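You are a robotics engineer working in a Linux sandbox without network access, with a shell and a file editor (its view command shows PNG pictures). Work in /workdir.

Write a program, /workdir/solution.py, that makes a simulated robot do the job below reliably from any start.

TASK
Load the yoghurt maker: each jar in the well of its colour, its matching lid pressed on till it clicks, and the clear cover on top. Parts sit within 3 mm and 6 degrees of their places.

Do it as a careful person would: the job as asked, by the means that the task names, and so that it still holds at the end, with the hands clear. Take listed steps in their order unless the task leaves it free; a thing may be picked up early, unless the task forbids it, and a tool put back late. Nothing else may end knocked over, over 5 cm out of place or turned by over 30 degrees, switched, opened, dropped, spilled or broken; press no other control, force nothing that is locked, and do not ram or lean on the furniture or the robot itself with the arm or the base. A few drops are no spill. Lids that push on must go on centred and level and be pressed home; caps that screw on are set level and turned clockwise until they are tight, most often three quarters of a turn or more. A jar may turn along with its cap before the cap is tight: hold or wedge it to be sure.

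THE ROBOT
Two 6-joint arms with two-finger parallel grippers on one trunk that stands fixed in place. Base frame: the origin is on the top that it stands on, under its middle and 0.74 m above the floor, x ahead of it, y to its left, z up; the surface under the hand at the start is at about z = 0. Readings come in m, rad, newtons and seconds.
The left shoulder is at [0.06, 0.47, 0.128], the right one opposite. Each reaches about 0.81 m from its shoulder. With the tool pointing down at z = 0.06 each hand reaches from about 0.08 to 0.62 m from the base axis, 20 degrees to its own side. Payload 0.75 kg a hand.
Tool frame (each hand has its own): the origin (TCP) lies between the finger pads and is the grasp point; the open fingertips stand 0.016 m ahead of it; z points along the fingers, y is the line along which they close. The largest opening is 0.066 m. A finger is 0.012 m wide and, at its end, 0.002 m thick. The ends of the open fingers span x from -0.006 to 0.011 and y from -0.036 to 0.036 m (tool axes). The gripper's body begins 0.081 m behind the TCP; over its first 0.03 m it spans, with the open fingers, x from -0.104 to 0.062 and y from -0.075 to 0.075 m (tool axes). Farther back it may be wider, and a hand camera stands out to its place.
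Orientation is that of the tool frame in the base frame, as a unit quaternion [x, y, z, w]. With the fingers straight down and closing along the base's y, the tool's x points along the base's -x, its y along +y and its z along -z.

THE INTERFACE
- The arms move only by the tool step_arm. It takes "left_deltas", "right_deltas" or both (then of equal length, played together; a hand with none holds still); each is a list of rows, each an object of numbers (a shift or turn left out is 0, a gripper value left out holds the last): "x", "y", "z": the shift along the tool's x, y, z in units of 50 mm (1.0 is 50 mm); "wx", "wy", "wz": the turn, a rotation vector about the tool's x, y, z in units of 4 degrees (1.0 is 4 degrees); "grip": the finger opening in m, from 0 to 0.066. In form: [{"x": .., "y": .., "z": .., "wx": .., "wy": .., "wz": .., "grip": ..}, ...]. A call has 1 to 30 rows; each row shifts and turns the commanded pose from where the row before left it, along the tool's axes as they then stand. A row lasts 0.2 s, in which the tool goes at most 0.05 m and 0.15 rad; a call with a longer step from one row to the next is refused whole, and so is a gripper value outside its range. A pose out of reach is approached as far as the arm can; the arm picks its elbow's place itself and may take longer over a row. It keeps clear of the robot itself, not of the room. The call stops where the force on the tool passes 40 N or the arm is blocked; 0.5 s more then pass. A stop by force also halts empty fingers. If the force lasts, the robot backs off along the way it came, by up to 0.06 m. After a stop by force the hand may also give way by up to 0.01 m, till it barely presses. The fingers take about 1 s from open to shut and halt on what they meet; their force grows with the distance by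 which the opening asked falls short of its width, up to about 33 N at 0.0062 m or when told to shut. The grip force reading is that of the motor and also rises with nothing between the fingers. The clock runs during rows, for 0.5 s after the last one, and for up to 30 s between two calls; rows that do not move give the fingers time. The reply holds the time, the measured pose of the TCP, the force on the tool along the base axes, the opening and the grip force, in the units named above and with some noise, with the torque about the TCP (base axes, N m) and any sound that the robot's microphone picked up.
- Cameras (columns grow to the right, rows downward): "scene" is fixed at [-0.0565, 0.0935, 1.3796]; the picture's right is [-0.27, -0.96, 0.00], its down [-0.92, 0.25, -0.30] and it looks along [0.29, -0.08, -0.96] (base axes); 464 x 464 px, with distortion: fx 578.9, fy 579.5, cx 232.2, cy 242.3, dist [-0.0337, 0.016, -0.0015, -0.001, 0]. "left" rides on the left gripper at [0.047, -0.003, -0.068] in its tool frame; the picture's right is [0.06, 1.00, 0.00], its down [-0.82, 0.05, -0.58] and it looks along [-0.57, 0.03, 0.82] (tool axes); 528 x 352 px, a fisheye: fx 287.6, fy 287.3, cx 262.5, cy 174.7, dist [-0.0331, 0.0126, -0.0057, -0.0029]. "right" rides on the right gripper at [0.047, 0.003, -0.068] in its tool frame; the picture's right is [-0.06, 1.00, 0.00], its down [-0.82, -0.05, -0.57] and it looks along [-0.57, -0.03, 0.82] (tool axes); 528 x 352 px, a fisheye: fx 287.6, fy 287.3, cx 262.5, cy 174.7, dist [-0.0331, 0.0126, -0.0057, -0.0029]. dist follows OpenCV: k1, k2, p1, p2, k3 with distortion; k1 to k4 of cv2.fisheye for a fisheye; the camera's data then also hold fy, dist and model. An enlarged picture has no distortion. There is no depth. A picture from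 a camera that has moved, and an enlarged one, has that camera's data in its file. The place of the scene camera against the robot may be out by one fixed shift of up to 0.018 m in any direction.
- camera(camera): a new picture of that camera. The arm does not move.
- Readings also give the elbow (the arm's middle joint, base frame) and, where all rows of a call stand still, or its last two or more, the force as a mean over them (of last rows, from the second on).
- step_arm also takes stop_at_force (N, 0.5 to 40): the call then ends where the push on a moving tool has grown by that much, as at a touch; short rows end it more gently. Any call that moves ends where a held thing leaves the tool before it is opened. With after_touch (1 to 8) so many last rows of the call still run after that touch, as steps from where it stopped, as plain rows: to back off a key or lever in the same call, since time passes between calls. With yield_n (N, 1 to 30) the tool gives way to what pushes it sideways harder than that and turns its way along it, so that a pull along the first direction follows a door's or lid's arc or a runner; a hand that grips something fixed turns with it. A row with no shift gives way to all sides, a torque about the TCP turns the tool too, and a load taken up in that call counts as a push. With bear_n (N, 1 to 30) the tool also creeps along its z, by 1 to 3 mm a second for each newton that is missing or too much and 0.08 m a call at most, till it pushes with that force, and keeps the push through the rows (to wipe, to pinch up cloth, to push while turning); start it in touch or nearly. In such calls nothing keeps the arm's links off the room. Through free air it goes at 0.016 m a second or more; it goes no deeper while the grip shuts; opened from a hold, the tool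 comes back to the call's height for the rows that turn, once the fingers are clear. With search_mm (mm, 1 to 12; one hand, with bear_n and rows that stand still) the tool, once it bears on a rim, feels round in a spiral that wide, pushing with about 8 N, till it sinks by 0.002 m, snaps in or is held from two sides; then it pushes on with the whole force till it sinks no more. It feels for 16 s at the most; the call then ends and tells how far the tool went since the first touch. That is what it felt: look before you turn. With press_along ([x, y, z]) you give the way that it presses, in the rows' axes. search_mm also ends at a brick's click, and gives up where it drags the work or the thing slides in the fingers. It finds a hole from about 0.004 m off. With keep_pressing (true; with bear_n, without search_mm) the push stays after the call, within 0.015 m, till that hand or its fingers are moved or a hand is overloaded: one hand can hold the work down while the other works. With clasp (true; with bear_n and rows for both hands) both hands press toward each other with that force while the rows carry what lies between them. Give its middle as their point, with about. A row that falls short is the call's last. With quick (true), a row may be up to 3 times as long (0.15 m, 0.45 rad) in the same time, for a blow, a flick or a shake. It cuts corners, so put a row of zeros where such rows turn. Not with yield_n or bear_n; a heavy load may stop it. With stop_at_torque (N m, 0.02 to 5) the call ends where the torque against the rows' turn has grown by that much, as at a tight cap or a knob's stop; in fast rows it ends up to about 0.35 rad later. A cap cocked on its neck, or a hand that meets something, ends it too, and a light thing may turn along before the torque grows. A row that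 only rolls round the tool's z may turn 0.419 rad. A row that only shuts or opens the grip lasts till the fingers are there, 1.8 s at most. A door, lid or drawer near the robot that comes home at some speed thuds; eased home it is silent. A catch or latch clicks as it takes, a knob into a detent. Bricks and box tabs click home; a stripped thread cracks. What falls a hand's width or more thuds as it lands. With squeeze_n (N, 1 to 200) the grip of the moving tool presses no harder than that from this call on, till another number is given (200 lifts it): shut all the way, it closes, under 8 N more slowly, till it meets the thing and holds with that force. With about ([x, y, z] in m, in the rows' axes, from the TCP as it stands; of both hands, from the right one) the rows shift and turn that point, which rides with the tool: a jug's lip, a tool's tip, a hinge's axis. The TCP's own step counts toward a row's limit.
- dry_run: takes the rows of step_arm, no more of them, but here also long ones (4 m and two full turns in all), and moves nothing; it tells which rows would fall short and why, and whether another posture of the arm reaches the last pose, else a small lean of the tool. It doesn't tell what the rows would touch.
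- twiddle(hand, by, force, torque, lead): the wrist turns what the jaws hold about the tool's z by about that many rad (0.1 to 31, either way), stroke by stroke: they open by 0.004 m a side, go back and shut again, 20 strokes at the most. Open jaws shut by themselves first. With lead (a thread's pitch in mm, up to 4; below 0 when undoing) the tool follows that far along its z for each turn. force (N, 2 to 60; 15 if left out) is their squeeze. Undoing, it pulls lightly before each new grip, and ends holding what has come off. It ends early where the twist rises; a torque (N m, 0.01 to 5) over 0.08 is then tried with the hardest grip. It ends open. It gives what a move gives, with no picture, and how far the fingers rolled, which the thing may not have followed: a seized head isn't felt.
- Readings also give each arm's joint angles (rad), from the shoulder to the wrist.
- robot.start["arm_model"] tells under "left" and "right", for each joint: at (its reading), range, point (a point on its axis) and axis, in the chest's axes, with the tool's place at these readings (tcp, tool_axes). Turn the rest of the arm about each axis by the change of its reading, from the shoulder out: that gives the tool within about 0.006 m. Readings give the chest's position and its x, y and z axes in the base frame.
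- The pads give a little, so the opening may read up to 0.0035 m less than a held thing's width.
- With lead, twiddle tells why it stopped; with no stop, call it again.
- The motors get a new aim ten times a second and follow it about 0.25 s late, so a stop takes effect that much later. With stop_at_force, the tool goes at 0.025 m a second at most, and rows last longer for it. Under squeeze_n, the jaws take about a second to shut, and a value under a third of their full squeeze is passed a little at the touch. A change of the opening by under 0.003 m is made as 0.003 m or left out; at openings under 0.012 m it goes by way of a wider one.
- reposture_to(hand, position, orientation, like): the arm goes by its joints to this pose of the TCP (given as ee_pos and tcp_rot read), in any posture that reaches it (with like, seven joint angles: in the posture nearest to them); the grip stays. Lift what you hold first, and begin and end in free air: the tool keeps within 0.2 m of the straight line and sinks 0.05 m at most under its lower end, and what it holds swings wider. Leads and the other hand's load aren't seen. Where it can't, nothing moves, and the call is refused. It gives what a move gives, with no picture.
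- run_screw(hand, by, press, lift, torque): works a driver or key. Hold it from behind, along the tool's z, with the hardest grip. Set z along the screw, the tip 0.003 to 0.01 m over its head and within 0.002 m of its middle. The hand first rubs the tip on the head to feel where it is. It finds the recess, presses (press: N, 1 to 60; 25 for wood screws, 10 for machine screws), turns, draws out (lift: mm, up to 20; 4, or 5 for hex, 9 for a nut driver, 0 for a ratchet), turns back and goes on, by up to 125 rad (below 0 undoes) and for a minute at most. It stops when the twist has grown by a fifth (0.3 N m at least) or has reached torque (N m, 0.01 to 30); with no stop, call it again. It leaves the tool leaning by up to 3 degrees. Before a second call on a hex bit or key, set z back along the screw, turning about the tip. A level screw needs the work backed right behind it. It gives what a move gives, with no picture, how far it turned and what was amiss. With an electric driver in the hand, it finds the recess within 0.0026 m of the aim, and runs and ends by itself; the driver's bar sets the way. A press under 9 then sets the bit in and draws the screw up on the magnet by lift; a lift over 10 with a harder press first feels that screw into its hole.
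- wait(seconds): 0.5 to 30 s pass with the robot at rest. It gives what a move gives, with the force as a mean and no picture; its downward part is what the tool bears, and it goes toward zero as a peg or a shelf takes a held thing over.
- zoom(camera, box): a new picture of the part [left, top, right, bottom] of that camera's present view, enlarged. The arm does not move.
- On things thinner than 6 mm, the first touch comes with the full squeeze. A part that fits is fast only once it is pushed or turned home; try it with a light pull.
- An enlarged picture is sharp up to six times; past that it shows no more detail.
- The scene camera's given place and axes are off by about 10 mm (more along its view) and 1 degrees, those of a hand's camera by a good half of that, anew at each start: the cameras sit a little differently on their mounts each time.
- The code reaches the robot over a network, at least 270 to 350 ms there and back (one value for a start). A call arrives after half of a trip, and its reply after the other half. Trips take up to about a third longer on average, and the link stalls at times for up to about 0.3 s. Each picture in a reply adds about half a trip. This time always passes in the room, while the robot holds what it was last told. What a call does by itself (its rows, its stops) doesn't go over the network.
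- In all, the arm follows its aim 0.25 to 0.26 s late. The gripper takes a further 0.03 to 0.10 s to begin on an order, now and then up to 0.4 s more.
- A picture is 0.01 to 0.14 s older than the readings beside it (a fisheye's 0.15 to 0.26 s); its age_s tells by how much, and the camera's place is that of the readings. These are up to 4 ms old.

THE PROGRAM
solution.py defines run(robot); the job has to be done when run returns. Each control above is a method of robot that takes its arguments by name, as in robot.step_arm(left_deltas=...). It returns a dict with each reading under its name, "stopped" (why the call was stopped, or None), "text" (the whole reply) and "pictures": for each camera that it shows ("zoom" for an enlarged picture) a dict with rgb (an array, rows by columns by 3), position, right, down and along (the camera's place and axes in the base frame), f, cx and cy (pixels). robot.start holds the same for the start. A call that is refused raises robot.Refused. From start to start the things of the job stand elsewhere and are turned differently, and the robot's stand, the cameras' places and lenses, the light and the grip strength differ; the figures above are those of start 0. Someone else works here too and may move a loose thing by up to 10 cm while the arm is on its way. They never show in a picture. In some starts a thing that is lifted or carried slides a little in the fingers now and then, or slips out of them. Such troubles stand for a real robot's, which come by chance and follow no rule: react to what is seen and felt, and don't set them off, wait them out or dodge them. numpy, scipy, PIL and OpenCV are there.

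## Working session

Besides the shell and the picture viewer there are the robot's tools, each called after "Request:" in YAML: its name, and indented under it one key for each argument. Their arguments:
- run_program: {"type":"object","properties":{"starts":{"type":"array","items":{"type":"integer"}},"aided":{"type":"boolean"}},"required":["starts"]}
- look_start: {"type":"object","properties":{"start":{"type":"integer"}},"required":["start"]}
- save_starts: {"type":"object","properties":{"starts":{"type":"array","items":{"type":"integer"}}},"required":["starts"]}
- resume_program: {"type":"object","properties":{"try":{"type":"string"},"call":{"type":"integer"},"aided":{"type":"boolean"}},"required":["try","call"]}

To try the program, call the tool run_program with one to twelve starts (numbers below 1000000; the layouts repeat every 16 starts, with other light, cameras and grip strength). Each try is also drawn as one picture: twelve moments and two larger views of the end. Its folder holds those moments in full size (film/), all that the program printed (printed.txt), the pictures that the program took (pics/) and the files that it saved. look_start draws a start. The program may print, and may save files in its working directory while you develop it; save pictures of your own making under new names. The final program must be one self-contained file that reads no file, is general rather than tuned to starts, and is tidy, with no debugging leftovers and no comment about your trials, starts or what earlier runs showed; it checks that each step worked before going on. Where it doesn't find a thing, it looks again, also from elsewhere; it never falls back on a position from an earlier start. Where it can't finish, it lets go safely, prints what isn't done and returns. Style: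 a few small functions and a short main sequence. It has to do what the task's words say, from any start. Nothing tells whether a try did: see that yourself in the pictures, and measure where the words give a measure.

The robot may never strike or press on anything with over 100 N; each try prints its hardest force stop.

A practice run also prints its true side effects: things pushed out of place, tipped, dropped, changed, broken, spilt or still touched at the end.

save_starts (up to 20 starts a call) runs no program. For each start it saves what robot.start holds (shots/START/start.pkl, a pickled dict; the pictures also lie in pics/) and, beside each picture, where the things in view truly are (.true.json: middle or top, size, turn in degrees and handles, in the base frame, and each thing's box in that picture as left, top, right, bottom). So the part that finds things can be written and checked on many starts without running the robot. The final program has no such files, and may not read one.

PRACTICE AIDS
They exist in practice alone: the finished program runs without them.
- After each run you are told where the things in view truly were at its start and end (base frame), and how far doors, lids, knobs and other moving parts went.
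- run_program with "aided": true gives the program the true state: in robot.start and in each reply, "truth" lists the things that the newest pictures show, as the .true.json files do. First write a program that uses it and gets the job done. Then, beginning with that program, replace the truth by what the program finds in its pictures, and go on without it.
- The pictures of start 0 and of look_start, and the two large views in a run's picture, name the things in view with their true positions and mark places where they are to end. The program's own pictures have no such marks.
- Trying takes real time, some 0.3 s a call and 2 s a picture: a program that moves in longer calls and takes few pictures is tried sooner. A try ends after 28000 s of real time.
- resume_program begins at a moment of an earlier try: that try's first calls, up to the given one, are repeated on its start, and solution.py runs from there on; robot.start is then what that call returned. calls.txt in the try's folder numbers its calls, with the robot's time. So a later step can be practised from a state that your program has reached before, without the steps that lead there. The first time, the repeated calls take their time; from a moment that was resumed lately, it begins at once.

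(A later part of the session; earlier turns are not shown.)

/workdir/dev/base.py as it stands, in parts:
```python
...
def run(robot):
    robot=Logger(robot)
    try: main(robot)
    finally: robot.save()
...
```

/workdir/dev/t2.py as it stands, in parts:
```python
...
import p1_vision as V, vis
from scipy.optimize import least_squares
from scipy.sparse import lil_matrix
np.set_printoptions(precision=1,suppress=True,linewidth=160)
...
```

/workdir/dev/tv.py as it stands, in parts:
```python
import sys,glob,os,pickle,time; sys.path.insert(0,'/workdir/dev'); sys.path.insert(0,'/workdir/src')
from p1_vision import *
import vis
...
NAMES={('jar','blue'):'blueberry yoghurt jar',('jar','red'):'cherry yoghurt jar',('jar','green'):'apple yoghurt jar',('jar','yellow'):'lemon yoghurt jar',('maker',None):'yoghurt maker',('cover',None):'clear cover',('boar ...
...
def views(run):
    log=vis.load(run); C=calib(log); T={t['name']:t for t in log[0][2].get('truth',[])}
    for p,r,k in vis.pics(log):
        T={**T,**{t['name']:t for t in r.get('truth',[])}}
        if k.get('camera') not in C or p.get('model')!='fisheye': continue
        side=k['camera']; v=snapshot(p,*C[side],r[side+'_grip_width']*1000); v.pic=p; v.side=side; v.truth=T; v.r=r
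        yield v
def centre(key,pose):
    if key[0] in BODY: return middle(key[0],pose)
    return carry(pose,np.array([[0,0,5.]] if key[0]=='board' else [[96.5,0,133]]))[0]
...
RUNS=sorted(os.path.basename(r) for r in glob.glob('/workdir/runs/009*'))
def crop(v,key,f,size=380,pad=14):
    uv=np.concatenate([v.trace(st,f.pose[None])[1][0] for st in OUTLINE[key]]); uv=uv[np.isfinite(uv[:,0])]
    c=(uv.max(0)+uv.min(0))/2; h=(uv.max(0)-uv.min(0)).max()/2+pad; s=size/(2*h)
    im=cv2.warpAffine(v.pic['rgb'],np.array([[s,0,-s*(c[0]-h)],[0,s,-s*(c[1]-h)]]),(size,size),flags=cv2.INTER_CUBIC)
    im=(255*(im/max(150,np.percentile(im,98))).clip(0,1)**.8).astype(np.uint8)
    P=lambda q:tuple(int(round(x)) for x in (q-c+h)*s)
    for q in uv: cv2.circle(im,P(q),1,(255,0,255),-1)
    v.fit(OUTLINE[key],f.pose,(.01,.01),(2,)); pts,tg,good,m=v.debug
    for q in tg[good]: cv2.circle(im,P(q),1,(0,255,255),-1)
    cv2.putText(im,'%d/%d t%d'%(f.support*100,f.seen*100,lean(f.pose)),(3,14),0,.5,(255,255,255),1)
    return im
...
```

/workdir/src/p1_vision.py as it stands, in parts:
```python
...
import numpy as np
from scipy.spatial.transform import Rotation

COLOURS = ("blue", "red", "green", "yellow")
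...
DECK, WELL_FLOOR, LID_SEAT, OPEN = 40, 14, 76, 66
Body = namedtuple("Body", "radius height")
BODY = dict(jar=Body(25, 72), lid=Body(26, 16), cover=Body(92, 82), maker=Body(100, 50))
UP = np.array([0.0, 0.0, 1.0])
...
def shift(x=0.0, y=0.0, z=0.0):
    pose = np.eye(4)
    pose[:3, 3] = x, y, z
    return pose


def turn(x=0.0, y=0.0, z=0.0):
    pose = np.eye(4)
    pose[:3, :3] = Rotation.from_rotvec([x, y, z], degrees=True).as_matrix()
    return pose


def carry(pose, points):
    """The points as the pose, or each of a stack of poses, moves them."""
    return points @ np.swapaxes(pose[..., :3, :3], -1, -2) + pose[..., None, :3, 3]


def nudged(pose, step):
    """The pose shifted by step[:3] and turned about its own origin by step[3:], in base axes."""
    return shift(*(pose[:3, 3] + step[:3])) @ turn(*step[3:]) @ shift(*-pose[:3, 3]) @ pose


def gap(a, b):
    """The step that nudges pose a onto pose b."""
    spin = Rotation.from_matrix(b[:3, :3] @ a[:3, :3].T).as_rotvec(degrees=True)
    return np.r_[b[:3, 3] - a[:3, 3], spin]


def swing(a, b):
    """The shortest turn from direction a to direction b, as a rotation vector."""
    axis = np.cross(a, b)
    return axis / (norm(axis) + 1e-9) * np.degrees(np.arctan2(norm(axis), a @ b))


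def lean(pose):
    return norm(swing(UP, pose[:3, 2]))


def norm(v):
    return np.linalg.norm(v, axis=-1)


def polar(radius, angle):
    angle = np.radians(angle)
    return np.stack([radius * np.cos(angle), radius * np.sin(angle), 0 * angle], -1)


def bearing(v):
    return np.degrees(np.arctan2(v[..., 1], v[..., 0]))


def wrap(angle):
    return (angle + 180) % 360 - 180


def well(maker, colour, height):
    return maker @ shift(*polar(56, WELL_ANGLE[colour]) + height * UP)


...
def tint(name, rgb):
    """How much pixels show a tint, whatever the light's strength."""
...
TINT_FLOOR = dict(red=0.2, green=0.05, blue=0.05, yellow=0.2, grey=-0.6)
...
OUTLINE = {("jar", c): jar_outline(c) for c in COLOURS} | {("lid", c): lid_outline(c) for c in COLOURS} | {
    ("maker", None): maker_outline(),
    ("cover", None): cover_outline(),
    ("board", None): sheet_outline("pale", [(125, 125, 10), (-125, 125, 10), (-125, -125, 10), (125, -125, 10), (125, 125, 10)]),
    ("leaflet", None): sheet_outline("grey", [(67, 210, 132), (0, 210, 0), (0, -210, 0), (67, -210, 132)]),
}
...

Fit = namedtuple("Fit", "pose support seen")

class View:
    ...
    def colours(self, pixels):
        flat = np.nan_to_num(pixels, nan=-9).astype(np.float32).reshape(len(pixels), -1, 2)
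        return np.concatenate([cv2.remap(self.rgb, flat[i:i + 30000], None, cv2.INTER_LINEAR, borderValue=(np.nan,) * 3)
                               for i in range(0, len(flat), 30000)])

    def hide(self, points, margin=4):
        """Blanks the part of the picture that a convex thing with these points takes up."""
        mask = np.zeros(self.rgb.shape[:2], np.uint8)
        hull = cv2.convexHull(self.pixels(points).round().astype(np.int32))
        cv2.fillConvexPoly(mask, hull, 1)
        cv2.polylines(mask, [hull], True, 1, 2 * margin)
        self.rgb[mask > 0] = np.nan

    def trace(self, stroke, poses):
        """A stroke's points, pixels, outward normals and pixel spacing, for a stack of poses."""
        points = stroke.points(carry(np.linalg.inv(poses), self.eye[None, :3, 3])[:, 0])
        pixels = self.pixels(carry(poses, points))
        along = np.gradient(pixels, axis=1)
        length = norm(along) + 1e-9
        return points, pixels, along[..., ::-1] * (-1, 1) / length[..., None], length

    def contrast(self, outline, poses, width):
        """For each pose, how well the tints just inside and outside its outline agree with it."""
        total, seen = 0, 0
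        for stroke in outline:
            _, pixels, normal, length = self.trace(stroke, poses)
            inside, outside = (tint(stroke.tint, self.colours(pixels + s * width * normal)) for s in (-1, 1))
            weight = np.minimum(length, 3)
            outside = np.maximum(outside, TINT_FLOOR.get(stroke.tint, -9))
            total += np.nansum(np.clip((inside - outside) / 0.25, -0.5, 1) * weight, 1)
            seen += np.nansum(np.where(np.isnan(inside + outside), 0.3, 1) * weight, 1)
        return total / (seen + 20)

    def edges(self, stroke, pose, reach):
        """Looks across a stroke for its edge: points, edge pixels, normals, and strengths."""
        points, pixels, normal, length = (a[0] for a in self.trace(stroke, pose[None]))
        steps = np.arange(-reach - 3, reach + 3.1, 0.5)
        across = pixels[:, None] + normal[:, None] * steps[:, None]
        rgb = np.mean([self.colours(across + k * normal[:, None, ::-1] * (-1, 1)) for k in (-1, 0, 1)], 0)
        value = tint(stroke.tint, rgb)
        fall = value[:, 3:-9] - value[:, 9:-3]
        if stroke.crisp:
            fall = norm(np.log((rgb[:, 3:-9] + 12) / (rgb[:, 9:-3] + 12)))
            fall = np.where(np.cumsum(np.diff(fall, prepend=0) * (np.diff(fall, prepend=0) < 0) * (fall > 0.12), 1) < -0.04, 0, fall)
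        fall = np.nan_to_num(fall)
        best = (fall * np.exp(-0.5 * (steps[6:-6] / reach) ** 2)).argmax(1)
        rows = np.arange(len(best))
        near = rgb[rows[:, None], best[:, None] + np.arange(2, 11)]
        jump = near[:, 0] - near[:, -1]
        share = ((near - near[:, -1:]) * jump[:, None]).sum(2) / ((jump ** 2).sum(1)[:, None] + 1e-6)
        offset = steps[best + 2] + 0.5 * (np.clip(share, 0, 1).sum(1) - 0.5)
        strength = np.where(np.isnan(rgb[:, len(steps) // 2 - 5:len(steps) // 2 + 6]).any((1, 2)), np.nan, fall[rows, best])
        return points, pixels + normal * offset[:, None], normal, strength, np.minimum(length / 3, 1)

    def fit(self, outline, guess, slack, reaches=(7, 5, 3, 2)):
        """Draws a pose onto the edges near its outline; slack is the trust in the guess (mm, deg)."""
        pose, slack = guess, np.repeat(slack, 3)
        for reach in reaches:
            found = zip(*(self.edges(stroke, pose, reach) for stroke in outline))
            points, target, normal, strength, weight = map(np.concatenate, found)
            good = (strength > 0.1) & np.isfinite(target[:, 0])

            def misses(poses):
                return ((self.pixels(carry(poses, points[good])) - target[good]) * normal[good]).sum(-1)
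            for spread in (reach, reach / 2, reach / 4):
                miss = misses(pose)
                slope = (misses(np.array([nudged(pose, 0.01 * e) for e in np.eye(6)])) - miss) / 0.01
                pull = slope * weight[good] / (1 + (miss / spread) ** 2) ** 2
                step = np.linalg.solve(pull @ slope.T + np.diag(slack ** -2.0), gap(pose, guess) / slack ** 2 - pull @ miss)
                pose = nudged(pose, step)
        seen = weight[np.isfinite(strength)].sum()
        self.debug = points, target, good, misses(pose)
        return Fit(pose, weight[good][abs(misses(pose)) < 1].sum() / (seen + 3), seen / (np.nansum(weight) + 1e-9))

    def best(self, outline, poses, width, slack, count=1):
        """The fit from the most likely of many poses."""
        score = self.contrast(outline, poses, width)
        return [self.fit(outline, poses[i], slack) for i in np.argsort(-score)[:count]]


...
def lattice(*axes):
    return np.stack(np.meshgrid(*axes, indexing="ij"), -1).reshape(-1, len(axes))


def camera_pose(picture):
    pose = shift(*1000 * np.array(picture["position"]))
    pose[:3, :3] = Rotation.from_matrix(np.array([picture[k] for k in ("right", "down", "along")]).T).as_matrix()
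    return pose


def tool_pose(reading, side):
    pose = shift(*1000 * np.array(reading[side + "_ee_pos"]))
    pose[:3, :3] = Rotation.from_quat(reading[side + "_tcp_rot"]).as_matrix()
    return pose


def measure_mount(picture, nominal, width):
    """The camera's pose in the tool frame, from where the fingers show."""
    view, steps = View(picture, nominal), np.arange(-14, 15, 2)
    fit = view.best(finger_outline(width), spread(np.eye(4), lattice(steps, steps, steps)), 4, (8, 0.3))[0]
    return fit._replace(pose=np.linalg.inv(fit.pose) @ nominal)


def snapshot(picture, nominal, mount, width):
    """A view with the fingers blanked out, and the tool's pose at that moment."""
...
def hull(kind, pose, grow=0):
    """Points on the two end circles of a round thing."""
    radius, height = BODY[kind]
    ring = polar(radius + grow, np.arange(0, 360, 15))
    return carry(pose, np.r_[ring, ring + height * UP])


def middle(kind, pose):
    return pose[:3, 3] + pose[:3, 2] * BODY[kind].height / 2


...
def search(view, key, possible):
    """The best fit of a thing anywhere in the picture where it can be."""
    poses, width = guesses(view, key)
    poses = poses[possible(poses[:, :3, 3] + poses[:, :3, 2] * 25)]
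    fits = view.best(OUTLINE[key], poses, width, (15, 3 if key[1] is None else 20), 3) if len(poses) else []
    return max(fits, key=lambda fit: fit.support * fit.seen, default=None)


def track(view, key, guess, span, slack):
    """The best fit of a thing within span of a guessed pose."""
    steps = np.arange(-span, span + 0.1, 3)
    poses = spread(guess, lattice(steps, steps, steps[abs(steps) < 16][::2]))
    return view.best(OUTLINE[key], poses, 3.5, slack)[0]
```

View /workdir/pics/m.png

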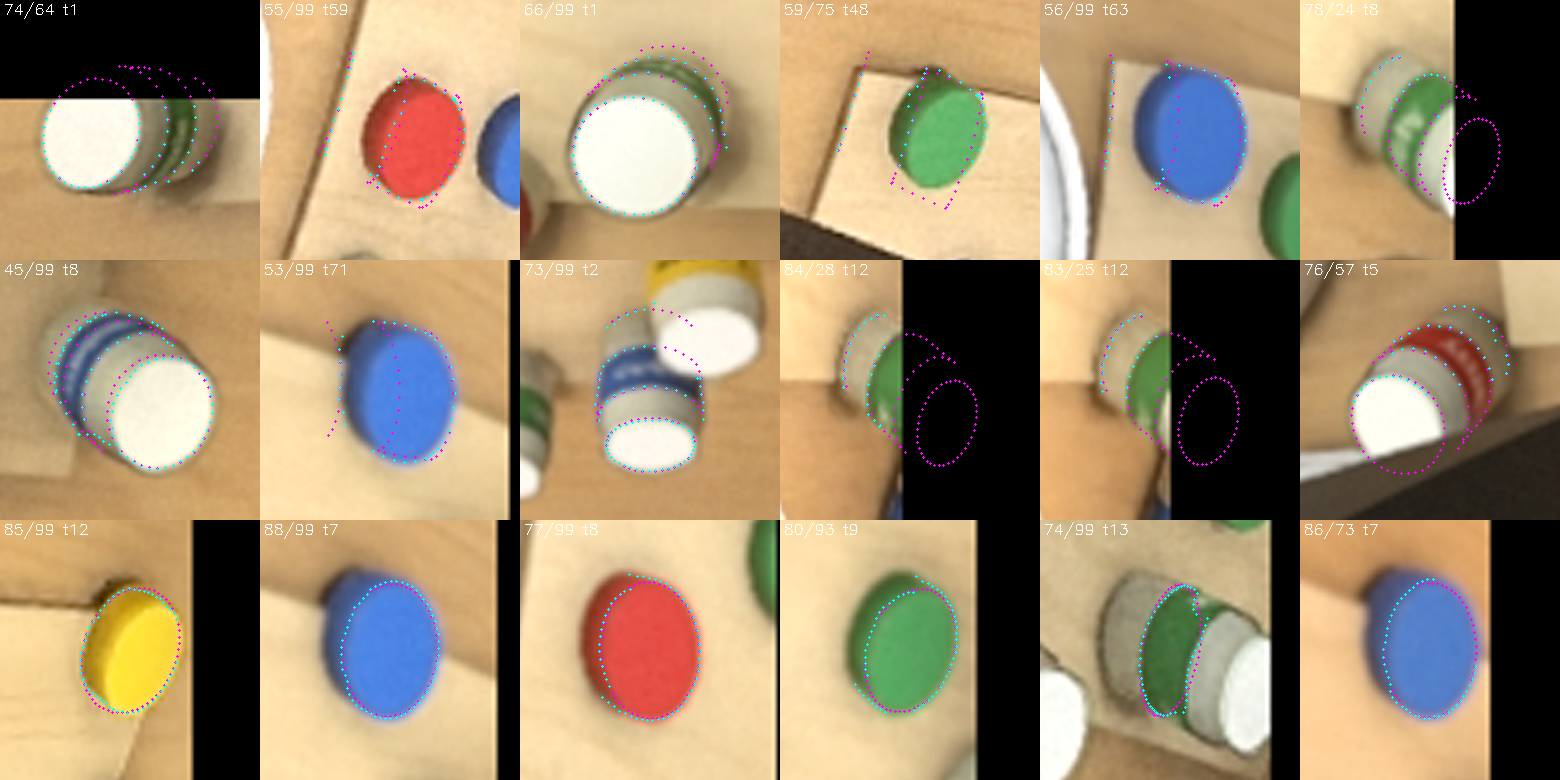

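```bash
cd /workdir/src && python3 - <<'E'
s=open('p1_vision.py').read()
s=s.replace("from scipy.spatial.transform import Rotation","from scipy.optimize import least_squares\nfrom scipy.spatial.transform import Rotation")
a=s.index("    def contrast"); b=s.index("    def edges")
s=s[:a]+'''    def contrast(self, outline, poses, width):
        """For each pose, how well the tints just inside and outside its outline agree with it."""
        agree, seen = {}, {}
        for stroke in outline:
            _, pixels, normal, length = self.trace(stroke, poses)
            inside, outside = (tint(stroke.tint, self.colours(pixels + s * width * normal)) for s in (-1, 1))
            fall = inside - np.maximum(outside, TINT_FLOOR.get(stroke.tint, -9))
            weight, group = np.minimum(length, 3), stroke.tint in COLOURS
            agree[group] = agree.get(group, 0) + np.nansum(np.clip(fall / 0.25, -0.5, 1) * weight, 1)
            seen[group] = seen.get(group, 10) + np.nansum(np.where(np.isnan(fall), 0.4, 1) * weight, 1)
        return np.prod([np.maximum(agree[g] / seen[g], 0.01) for g in agree], 0) ** (1 / len(agree))

'''+s[b:]
s=s.replace('Fit = namedtuple("Fit", "pose support seen")','Fit = namedtuple("Fit", "pose support quality")')
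s=s.replace('''        seen = weight[np.isfinite(strength)].sum()
        self.debug = points, target, good, misses(pose)
        return Fit(pose, weight[good][abs(misses(pose)) < 1].sum() / (seen + 3), seen / (np.nansum(weight) + 1e-9))
''','''        self.debug = points, target, good, misses(pose)
        support = weight[good][abs(misses(pose)) < 1].sum() / (weight[np.isfinite(strength)].sum() + 3)
        return Fit(pose, support, support * self.contrast(outline, pose[None], 2)[0])
''')
s=s.replace('''        score = self.contrast(outline, poses, width)
        return [self.fit(outline, poses[i], slack) for i in np.argsort(-score)[:count]]
''','''        order = np.argsort(-self.contrast(outline, poses, width))
        return max((self.fit(outline, poses[i], slack) for i in order[:count]), key=lambda fit: fit.quality)
''')
s=s.replace("4, (8, 0.3))[0]","4, (6, 0.4))").replace("3.5, slack)[0]","3.5, slack)")
s=s.replace('''    fits = view.best(OUTLINE[key], poses, width, (15, 3 if key[1] is None else 20), 3) if len(poses) else []
    return max(fits, key=lambda fit: fit.support * fit.seen, default=None)
''','''    if not len(poses):
        return Fit(None, 0, 0)
    return view.best(OUTLINE[key], poses, width, (15, 3 if key[1] is None else 15), 4)
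''')
s=s.replace('''def middle(kind, pose):
    return pose[:3, 3] + pose[:3, 2] * BODY[kind].height / 2
''','''def middle(kind, pose):
    return pose[:3, 3] + pose[:3, 2] * (BODY[kind].height / 2 if kind in BODY else 0)
''')
s+='''

# ---------------------------------------------------------------- the scene
# A scene maps each thing's key, (kind, colour), to its pose.

MAKER, COVER, BOARD, LEAFLET = (("maker", None), ("cover", None), ("board", None), ("leaflet", None))
SURE = dict(leaflet=0.4, maker=0.4, board=0.2, cover=0.3, lid=0.45, jar=0.25)
Sighting = namedtuple("Sighting", "view key pose quality")


def on_open_table(places, scene):
    """Which places are on the table, and neither behind the leaflet nor in the maker."""
    free = (places[:, 0] < 650) & (abs(places[:, 1]) < 650)
    if LEAFLET in scene:
        x, y, _ = carry(np.linalg.inv(scene[LEAFLET]), places).T
        free &= (x < 35) | (abs(y) > 210 + x / 2)
    if MAKER in scene:
        free &= norm(places[:, :2] - scene[MAKER][:2, 3]) > 95
    return free


def sightings(views, keys, scene):
    """Where the views show each of the things; what is found is blanked out for the later ones."""
    found, scene = [], dict(scene)
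    for key in sorted(keys, key=lambda key: list(SURE).index(key[0])):
        others = {k: pose for k, pose in scene.items() if k != key}
        fits = [search(view, key, lambda places: on_open_table(places, others)) for view in views]
        best = max(fits, key=lambda fit: fit.quality)
        if best.quality < SURE[key[0]]:
            continue
        scene[key] = best.pose
        for view, fit in zip(views, fits):
            if fit.quality > 0.7 * SURE[key[0]] and norm(fit.pose[:3, 3] - best.pose[:3, 3]) < 75:
                found.append(Sighting(view, key, fit.pose, fit.quality))
                if key[0] in ("lid", "maker"):
                    view.hide(hull(key[0], fit.pose), 1)
    return found


def reconcile(views, found):
    """The scene that best explains the sightings, given that each view's pose is a little off."""
    solid = [s for s in found if s.key[0] in BODY]
    keys = sorted({s.key for s in solid}, key=str)
    view_of, thing_of = [views.index(s.view) for s in solid], [keys.index(s.key) for s in solid]
    seen = np.array([middle(s.key[0], s.pose) for s in solid]).reshape(-1, 3)
    rays = seen - np.array([s.view.eye[:3, 3] for s in solid]).reshape(-1, 3)
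    along = rays / norm(rays)[:, None]
    rise = seen[:, 2] - [hull(s.key[0], s.pose)[:, 2].min() - (5 if s.key[1] else 0) for s in solid]
    level = [i for i, s in enumerate(solid) if s.key == MAKER]
    slope = np.array([swing(solid[i].pose[:3, 2], UP) for i in level]).reshape(-1, 3)
    trust = np.array([s.quality for s in solid])[:, None]

    def misses(x):
        fix, places = x[:6 * len(views)].reshape(-1, 6), x[6 * len(views):].reshape(-1, 3)
        off = seen + fix[view_of, :3] + np.cross(np.radians(fix[view_of, 3:]), rays) - places[thing_of]
        off -= 0.75 * along * (off * along).sum(1)[:, None]
        return np.r_[(fix / (6, 6, 6, 3, 3, 2)).ravel(), (off * trust).ravel(), (places[thing_of, 2] - rise) / 8,
                     (fix[view_of][level, 3:5] - slope[:, :2]).ravel()]
    start = np.r_[np.zeros(6 * len(views)), seen[[thing_of.index(i) for i in range(len(keys))]].ravel()]
    fixes = least_squares(misses, start, loss="soft_l1").x
    scene = {}
    for s in sorted(found, key=lambda s: s.quality):
        pose = nudged(s.view.eye, fixes[6 * views.index(s.view):][:6]) @ np.linalg.inv(s.view.eye) @ s.pose
        if s.key in keys:
            pose[:3, 3] += fixes[6 * len(views) + 3 * keys.index(s.key):][:3] - middle(s.key[0], pose)
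        scene[s.key] = pose
    return scene
'''
open('p1_vision.py','w').write(s)
E
cd /workdir/dev && sed -i "s/f.seen\*100/f.quality*100/" tv.py && cat > t4.py <<'E'
from tv import *
from multiprocessing import Pool
def one(run):
    V=list(views(run))[:6]; t0=time.time(); F=sightings(V,OUTLINE,{}); S=reconcile(V,F); T=V[-1].truth
    E={k:centre(k,p)-1000*np.array(T[NAMES[k]]['centre']) for k,p in S.items()}
    m=np.median(list(E.values()),0); Q={k:max(s.quality for s in F if s.key==k) for k in S}
    return '%s %.0fs mean %s missing %s '%(run[9:],time.time()-t0,m,[k for k in OUTLINE if k not in S])+' '.join('%s%s q%d %s t%d/%d'%(k[0],k[1] or '',100*Q[k],(e-m).round(),lean(S[k]),T[NAMES[k]]['tilt']) for k,e in E.items() if norm(e-m)>11 or abs(lean(S[k])-T[NAMES[k]]['tilt'])>9 or Q[k]<SURE[k[0]]+.08)
if __name__=='__main__':
    cv2.setNumThreads(1)
    with Pool(2) as p: print('\n'.join(p.map(one,RUNS)))
E
OMP_NUM_THREADS=1 python3 t4.py
```

```text
17 6s mean [ 0.5  5.4 -2.2] missing [] jarblue q25 [ 3. -1. -1.] t1/0 cover q61 [-12.  -6.   0.] t0/0
18 7s mean [ 2.3 -1.1 -1.8] missing [] 
21 7s mean [ 2.9  4.8 -2.4] missing [] lidyellow q86 [-0.  0. -1.] t14/0
25 7s mean [ 2.2 -7.7 -0.6] missing [] leaflet q71 [-4.  4. 15.] t2/0
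28 7s mean [-2.8 -2.4 -1.1] missing [] jaryellow q47 [-7. -3.  9.] t89/90 lidgreen q87 [-2. -2. -2.] t9/0
29 7s mean [ 5.1 -2.7 -0.9] missing [] leaflet q67 [-13.   1.  16.] t3/0 lidyellow q87 [ 3.  4. -2.] t13/0
30 6s mean [-7.6 -1.9 -1.2] missing [] jarblue q65 [-7.  4.  8.] t90/90 jargreen q26 [ 1. 10. -1.] t11/0 cover q57 [13. -3. -1.] t0/0
43 7s mean [ 8.5  2.5 -2.6] missing [] cover q68 [-13.  -2.  -0.] t0/0 leaflet q62 [ 16. -16. -19.] t4/0 lidyellow q87 [3. 4. 0.] t3/19
46 6s mean [-9.8 -0.8 -0.5] missing [] jargreen q31 [-1.  4.  1.] t0/0 cover q73 [15. -3. -3.] t1/0
47 6s mean [-1.9 -4.2 -2. ] missing [] jarblue q29 [-2.  2.  0.] t2/0 lidgreen q84 [-2. -1. -0.] t10/0
49 7s mean [ 1.4  7.4 -1.7] missing [] jarblue q26 [ 2. -1.  0.] t1/0 cover q63 [-13. -26.   3.] t0/0
51 6s mean [ 7.7 -1.8 -2.6] missing [] cover q56 [-12.  -1.   1.] t1/0
```

```bash
cd /workdir
python3 - <<'E'
import pickle
s=pickle.load(open('/workdir/shots/3/start.pkl','rb')); print([k for k in s], s['chest position'])
E
cat > src/p2_motion.py <<'E'


# ---------------------------------------------------------------- hands

class Trouble(Exception):
    """A step did not go as planned."""


PAD = np.array([3.5, 0, 10])
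TRAVEL_HEIGHT = 112
HAND_POINTS = np.concatenate([
    lattice((-1, 9), (-35, 35), [16]), lattice((-6, 12), (-42, 42), [0]), lattice((-11, 17), (-51, 51), [-20]),
    lattice((-18, 5, 30), (-78, -58, -38, 38, 58, 78), [-38]), lattice((30, 65), (-22, 0, 22), [-60]),
    lattice((-104, -70, -35, 0, 30, 62), (-75, -38, 0, 38, 75), [-81]), lattice((-104, 62), (-75, 0, 75), [-115])])


def heading(pose):
    return bearing(pose[..., :3, 1]) - 90


def pointing(place, yaw, tilt=0):
    """The tool's pose at a place, fingers down, its camera facing yaw, and tilted that way."""
    return shift(*place) @ turn(z=yaw) @ turn(y=180 - tilt)


def raised(poses, points):
    """The poses, lifted as far as it takes for the points to pass over everything on the table."""
    poses = poses.copy()
    poses[..., 2, 3] += np.maximum(0, TRAVEL_HEIGHT - carry(poses, points)[..., 2].min(-1))
    return poses


def blend(a, b, pace, spin=None):
    """Poses from a to b, at most pace apart, turning by spin about the vertical on the way."""
    spin = wrap(heading(b) - heading(a)) if spin is None else spin
    rest = a[:3, :3].T @ turn(z=-spin)[:3, :3] @ gap(turn(z=spin) @ a, b)[3:]
    way = b[:3, 3] - a[:3, 3]
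    count = int(max(norm(way) / pace, (abs(spin) + norm(rest)) / 7)) + 1
    return np.array([nudged(a, s * np.r_[way, 0, 0, spin]) @ turn(*s * rest) for s in np.linspace(0, 1, count + 1)])


def as_row(a, b):
    step = gap(np.eye(4), np.linalg.inv(a) @ b) / (50, 50, 50, 4, 4, 4)
    return dict(zip(("x", "y", "z", "wx", "wy", "wz"), map(float, step)))


def beyond(value, soft, hard):
    """A cost that sets in at soft and is prohibitive past hard."""
    return 50 * np.clip((value - soft) / (hard - soft), 0, 3) ** 2 + 1000 * (value > hard)


def angle_between(a, b):
    return np.degrees(np.arctan2(norm(np.cross(a, b)), (a * b).sum(-1)))


class Hand:
    """One arm with its gripper and camera."""

    def __init__(self, robot, side):
        self.robot, self.side = robot, side
        self.shoulder = 1000 * np.add(robot.start["arm_model"][side]["point"][1], robot.start["chest position"])
        self.out = np.sign(self.shoulder[1])
        self.nominal = self.mount = None
        self.load, self.hold = None, None
        self.note(robot.start)

    def note(self, reply):
        self.pose, self.width = tool_pose(reply, self.side), 1000 * reply[self.side + "_grip_width"]

    def play(self, rows, **options):
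        reply = self.robot.step_arm(**{self.side + "_deltas": rows}, **options)
        self.note(reply)
        if self.load and not self.has(self.load[0]):
            raise Trouble(f"the {title(self.load)} left the hand")
        return reply

    def has(self, kind):
        return abs(self.width - GRIP_WIDTH[kind]) < 3

    def grip(self, width):
        self.play([{"grip": width / 1000}])

    def follow(self, poses, **options):
        rows = [as_row(a, b) for a, b in zip(poses, poses[1:])]
        for first in range(0, len(rows), 30):
            reply = self.play(rows[first:first + 30], **options)
            if reply["stopped"]:
                break
        return reply

    def move(self, goal, pace=15, within=2.5):
        """Goes straight to a pose, and makes up for what the soft joints leave short."""
        for _ in range(3):
            if self.follow(blend(self.pose, goal, pace))["stopped"]:
                raise Trouble(f"the {self.side} arm met something")
            if norm(gap(self.pose, goal)[:3]) < within:
                return

    def travel(self, goal):
        """Goes up, across and down to a pose."""
        points = np.r_[HAND_POINTS, hull(self.load[0], self.hold)] if self.load else HAND_POINTS
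        if raised(self.pose, points)[2, 3] > self.pose[2, 3] + 3:
            self.move(raised(self.pose, points), 25, 8)
        spin = wrap(heading(goal) - heading(self.pose))
        ways = [raised(blend(self.pose, raised(goal, points), 35, s), points) for s in (spin, spin - 360 * np.sign(spin))]
        way = min(ways, key=lambda way: self.strain(way).max() + len(way))
        if self.follow(way)["stopped"]:
            raise Trouble(f"the {self.side} arm met something")
        self.move(goal, 25, 6)

    def park(self):
        home = pointing(self.shoulder + (230, -60 * self.out, 110), 0)
        if norm(gap(self.pose, home)) > 30:
            self.travel(home)

    def strain(self, poses):
        """How near these poses bring the arm to the ends of its reach and of its wrist's joints."""
        wrist = poses[:, :3, 3] - 200 * poses[:, :3, 2] - self.shoulder
        far = norm(wrist)
        slope = np.arcsin(wrist[:, 2] / far) - np.arccos(np.clip((far ** 2 + 300 ** 2 - 306 ** 2) / (600 * far), -1, 1))
        forearm = polar(np.cos(slope), bearing(wrist)) + np.sin(slope)[:, None] * UP
        hinge, pitch = np.cross(forearm, poses[:, :3, 2]), angle_between(forearm, poses[:, :3, 2])
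        return (beyond(far, 560, 594) + beyond(-far, -230, -170) + beyond(pitch, 105, 120) + beyond(-pitch, -35, -15)
                + beyond(angle_between(hinge, polar(1, bearing(wrist) + 90)), 60, 110)
                + beyond(angle_between(hinge, poses[:, :3, 1]), 100, 165))

    def picture(self):
        return self.robot.camera(camera=self.side)["pictures"][self.side]

    def calibrate(self, picture):
        """Learns where the camera sits, from where the open fingers show."""
        self.nominal = np.linalg.inv(self.pose) @ camera_pose(picture)
        fit = measure_mount(picture, self.nominal, self.width)
        self.mount = fit.pose
        return fit.support > 0.7

    def look(self):
        return snapshot(self.picture(), self.nominal, self.mount, self.width)


# ---------------------------------------------------------------- planning

GRIP_WIDTH = dict(jar=49.5, lid=51, cover=27.5)
GRIP_HEIGHT = dict(jar=50, lid=9.5, cover=69)
TILTS = np.arange(-90, 91, 5)
Move = namedtuple("Move", "hand tilt roll target target_roll final")


def title(key):
    return " ".join(filter(None, key[::-1]))


def grasp(kind, tilt):
    """The tool's pose in the frame of a part that it holds with that tilt."""
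    height = GRIP_HEIGHT[kind] - (abs(tilt) / 10 if kind == "jar" else 0)
    return pointing(height * UP, 0, tilt) @ shift(*-PAD)


def squared(pose):
    """The pose of a round thing, rolled about its axis so that its y axis is level."""
    slant = lean(pose)
    return shift(*pose[:3, 3]) @ turn(z=bearing(pose[:3, 2]) if slant > 1 else 0) @ turn(y=slant)


def clearance(points, scene, hands):
    """The distance of points from the nearest thing in the scene, or of the robot's stand."""
    columns = [(shift(), Body(55, 900))] + [(shift(*hand.shoulder[:2]), Body(80, 190)) for hand in hands]
    least = np.full(points.shape[:-1], 999.0)
    for pose, body in columns + [(pose, BODY[key[0]]) for key, pose in scene.items() if key[0] in BODY]:
        p = carry(np.linalg.inv(pose), points)
        out, over = norm(p[..., :2]) - body.radius, abs(p[..., 2] - body.height / 2) - body.height / 2
        least = np.minimum(least, np.where(np.minimum(out, over) > 0, np.hypot(out, over), np.maximum(out, over)))
    if LEAFLET in scene:
        x, y, z = np.moveaxis(carry(np.linalg.inv(scene[LEAFLET]), points), -1, 0)
        least = np.minimum(least, np.maximum(np.maximum(0.45 * z - 0.89 * x, abs(y) - 215), z - 270))
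    return least


def grasp_costs(hands, kind, pose, others, tilts=TILTS, facing=None):
    """For each hand and tilt, the cost of holding a part at a pose, and the best roll about its axis."""
    rolls = np.arange(0, 360, 15)
    grasps = np.array([grasp(kind, tilt) for tilt in TILTS])
    tools = np.array([pose @ turn(z=roll) for roll in rolls])[None] @ grasps[:, None]
    worth = (tools[..., 2, 2] < -0.4) & (abs(tools[..., 2, 1]) < 0.55) & np.isin(TILTS, tilts)[:, None]
    tools = tools[worth]
    stages = [tools @ shift(z=-back) for back in (0, 35, 90)]
    points = np.concatenate([carry(stage, HAND_POINTS) for stage in stages], 1)
    cost = beyond(-clearance(points, others, hands).min(1), -35, -6) + beyond(-points[:, 12:len(HAND_POINTS), 2].min(1), -35, -20)
    cost += (angle_between(tools[:, :3, 2], -UP) / 8) ** 2 + (tools[:, 2, 1] * 12) ** 2
    if facing is not None:
        cost += (wrap(heading(tools) - facing) / 25) ** 2
    load = carry(np.linalg.inv(tools), hull(kind, pose))
    lifted = raised(tools, np.concatenate([HAND_POINTS + 0 * load[:, :1], load], 1))
    table = np.full((len(hands),) + worth.shape, 9999.0)
    for row, hand in zip(table, hands):
        row[worth] = cost + np.max([hand.strain(p) for p in (tools, lifted, raised(stages[2], HAND_POINTS))], 0)
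    return table.min(2), rolls[table.argmin(2)]


def free_spots(hands, others, count=14):
    """Level places with room around them, those that both hands reach first."""
    places = lattice(np.arange(90, 500, 15), np.arange(-360, 420, 15), [20.0])
    room = np.minimum(clearance(places, others, hands), 110)
    if BOARD in others:
        edge = abs(carry(np.linalg.inv(others[BOARD]), places)[:, :2]).max(1) - 125
        room = np.minimum(room, 2 * abs(edge) - 30)
    score = room - 0.5 * np.maximum(0, np.max([norm(places - hand.shoulder) for hand in hands], 0) - 560)
    spots = []
    for i in np.argsort(-score):
        if room[i] > 55 and len(spots) < count and all(norm(places[i] - spot) > 55 for spot in spots):
            spots.append(places[i])
    return [shift(*spot[:2]) for spot in spots], [room[(places == spot).all(1)][0] for spot in spots]


def seat(scene, key):
    """The pose in which a part is to end."""
    kind, colour = key
    if kind == "cover":
        return scene[MAKER] @ shift(z=DECK)
    return well(scene[MAKER], colour, WELL_FLOOR if kind == "jar" else LID_SEAT)


def plan(hands, scene, key):
    """The next move of a part: to its seat, or else to a spot from where it gets there."""
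    kind, others = key[0], {k: pose for k, pose in scene.items() if k != key}
    goal = squared(seat(scene, key))
    inward = None if kind == "cover" else bearing(scene[MAKER][:3, 3] - goal[:3, 3])
    loose = {k: pose for k, pose in others.items() if k != MAKER and k[1] != key[1]}
    here, rolls = grasp_costs(hands, kind, squared(scene[key]), others)
    there, goal_rolls = grasp_costs(hands, kind, goal, loose, range(-5, 16), inward)
    there += (TILTS / 3) ** 2
    options = [(here + there, goal, goal_rolls, True)]
    if kind != "cover" and (here + there).min() > 100:
        spots, rooms = free_spots(hands, others)
        tilts = TILTS[(here.min(0) < 1000) | (abs(TILTS) <= 15)]
        for spot, room in zip(spots, rooms):
            costs, spot_rolls = grasp_costs(hands, kind, spot, others, tilts)
            options.append((here + costs + min((costs + there).min(), 400) + 100 + beyond(-room, -100, -50), spot, spot_rolls, False))
    if kind == "jar" and min(option[0].min() for option in options) > 1000:
        spot = max(zip(rooms, spots), key=lambda pair: pair[0])[1]
        for yaw in range(0, 360, 45):
            lying = spot @ shift(z=25) @ turn(z=yaw) @ turn(y=90) @ shift(z=-36)
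            costs, spot_rolls = grasp_costs(hands, kind, lying, others)
            standing = grasp_costs(hands, kind, spot, others)[0]
            options.append((here + costs + (costs + standing).min() / 2 + 200, lying, spot_rolls, False))
    costs, target, target_rolls, final = min(options, key=lambda option: option[0].min())
    h, t = np.unravel_index(costs.argmin(), costs.shape)
    plan.cost = costs.min(), here[h, t]
    if costs.min() > 1000:
        raise Trouble(f"no safe way to take the {title(key)}")
    return Move(hands[h], TILTS[t], rolls[h, t], target, target_rolls[h, t], final)
E
cat > dev/build.sh <<'E'
#!/bin/sh
# build.sh [extra files]: solution.py from src parts (+ dev tails)
cd /workdir; cat src/p1_vision.py src/p2_motion.py src/p3_task.py > dev/sol.py; cat dev/sol.py "$@" > solution.py
E
chmod +x dev/build.sh; touch src/p3_task.py; dev/build.sh; sed -i 's/from p1_vision import \*/from sol import */' dev/tv.py
cat > dev/t9.py <<'E'
from tv import *
L=pickle.load(open('/workdir/dev/layouts.pkl','rb'))
class Fake: start=pickle.load(open('/workdir/shots/3/start.pkl','rb'))
hands=[Hand(Fake,s) for s in ('left','right')]
def scene_of(T,flip):
    S={}
    for k,n in NAMES.items():
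        t=T[n]; c=1000*np.array(t['centre'])
        if k==LEAFLET: S[k]=shift(c[0],c[1])@turn(z=t['yaw']+90)@shift(-96.5)
        elif k==BOARD: S[k]=shift(c[0],c[1])@turn(z=t['yaw'])
        else:
            R=turn(z=t['yaw'])
            if t['tilt']==90: R=turn(z=t['yaw']+90+180*flip)@turn(y=90)
            elif t['tilt']>30: R=turn(y=t['tilt'])
            elif t['tilt']>0:
                d=carry(np.linalg.inv(shift(*1000*np.array(T['yoghurt board']['centre']))),c[None])[0]
                R=turn(z=bearing(d*(abs(d)>105)))@turn(y=t['tilt'])
            S[k]=shift(*c)@R@shift(z=-BODY[k[0]].height/2)
    return S
if __name__=='__main__':
  for n in map(int,sys.argv[1:]) if sys.argv[1:] else range(16):
    for flip in (0,1):
        S=scene_of(L[n],flip); t0=time.time(); o=''
        ly=[k for k in S if k[0]=='jar' and lean(S[k])>80]
        if flip and not ly: continue
        for key in ly if flip else [(k,c) for k in ('jar','lid') for c in COLOURS]+[COVER]:
            o+=' |%s%s'%(key[0][0],(key[1] or ' ')[0])
            for i in range(4):
                try: m=plan(hands,S,key)
                except Trouble as e: o+=' FAIL%s'%(np.array(plan.cost).round()); break
                S[key]=m.target; o+=' %s%d:%d'%(m.hand.side[0].upper(),m.tilt,plan.cost[0])+('' if m.final or key[0]=='lid' else '(%d,%d%s)'%(*m.target[:2,3],' ly' if lean(m.target)>45 else ''))
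                if m.final: break
        print(n,flip,'%.0fs'%(time.time()-t0),o)
E
cd dev && python3 t9.py
```

```text
['stopped', 'text', 'clock', 'left_ee_pos', 'left_tcp_rot', 'left_force', 'left_torque', 'left_grip_width', 'left_finger_force', 'left_joint angles', 'left_elbow', 'right_ee_pos', 'right_tcp_rot', 'right_force', 'right_torque', 'right_grip_width', 'right_finger_force', 'right_joint angles', 'right_elbow', 'chest position', 'chest axes', 'pictures', 'arm_model'] [-0.0, -0.0001, 0.1279]
0 0 8s  |jb L-5:109(150,15) R0:6 |jr L-5:103(150,15) R0:1 |jg L0:101(150,15) R0:1 |jy L15:86 |lb L15:141 R10:34 |lr R10:40 |lg L0:123 R10:23 |ly L15:55 |c  R0:29
1 0 12s  |jb L-5:103(150,15) R0:0 |jr L25:137(165,-30) R-5:12 |jg L5:101(165,-30) R0:0 |jy L0:118(150,15) R0:17 |lb L0:106 R0:6 |lr L0:135 R-5:34 |lg L0:107 R0:7 |ly L-5:112 R0:9 |c  R0:27
2 0 7s  |jb L55:191(495,195) L10:21 |jr R15:44 |jg L10:129(330,0) R10:15 |jy L10:143(330,0) R10:29 |lb L10:44 |lr L15:57 |lg L10:156 R5:32 |ly L-20:187 R5:37 |c  R0:31
2 1 1s  |jb L60:243(495,195) L10:21
3 0 10s  |jb L15:66 |jr L-10:116(150,0) R-5:10 |jg L0:102(150,0) R0:1 |jy L0:119(150,0) R0:19 |lb L15:43 |lr L0:132 R-5:31 |lg L0:111 R0:10 |ly L-10:112 R0:10 |c  R0:28
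4 0 9s  |jb L0:108(150,0) R0:8 |jr L-5:106(150,0) R0:0 |jg L0:101(150,0) R0:0 |jy L15:94 |lb L15:77 |lr L-10:134 R10:32 |lg L0:131 R10:31 |ly L15:63 |c  R0:28
5 0 8s  |jb L15:66 |jr L70:310(64,124 ly) L-45:225(135,30) R-5:10 |jg L-10:119(135,30) R-5:10 |jy L10:31 |lb L15:57 |lr L0:123 R10:23 |lg L0:123 R10:23 |ly L10:23 |c  R0:29
6 0 1s  |jb L0:0 |jr L10:59 |jg L0:12 |jy L5:14 |lb L5:7 |lr L10:72 |lg L-5:21 |ly L0:8 |c  R10:48Traceback (most recent call last):
  File "/workdir/dev/t9.py", line 23, in <module>
    S=scene_of(L[n],flip); t0=time.time(); o=''
  File "/workdir/dev/t9.py", line 8, in scene_of
    t=T[n]; c=1000*np.array(t['centre'])
      ~^^^
KeyError: 'yoghurt leaflet'
```

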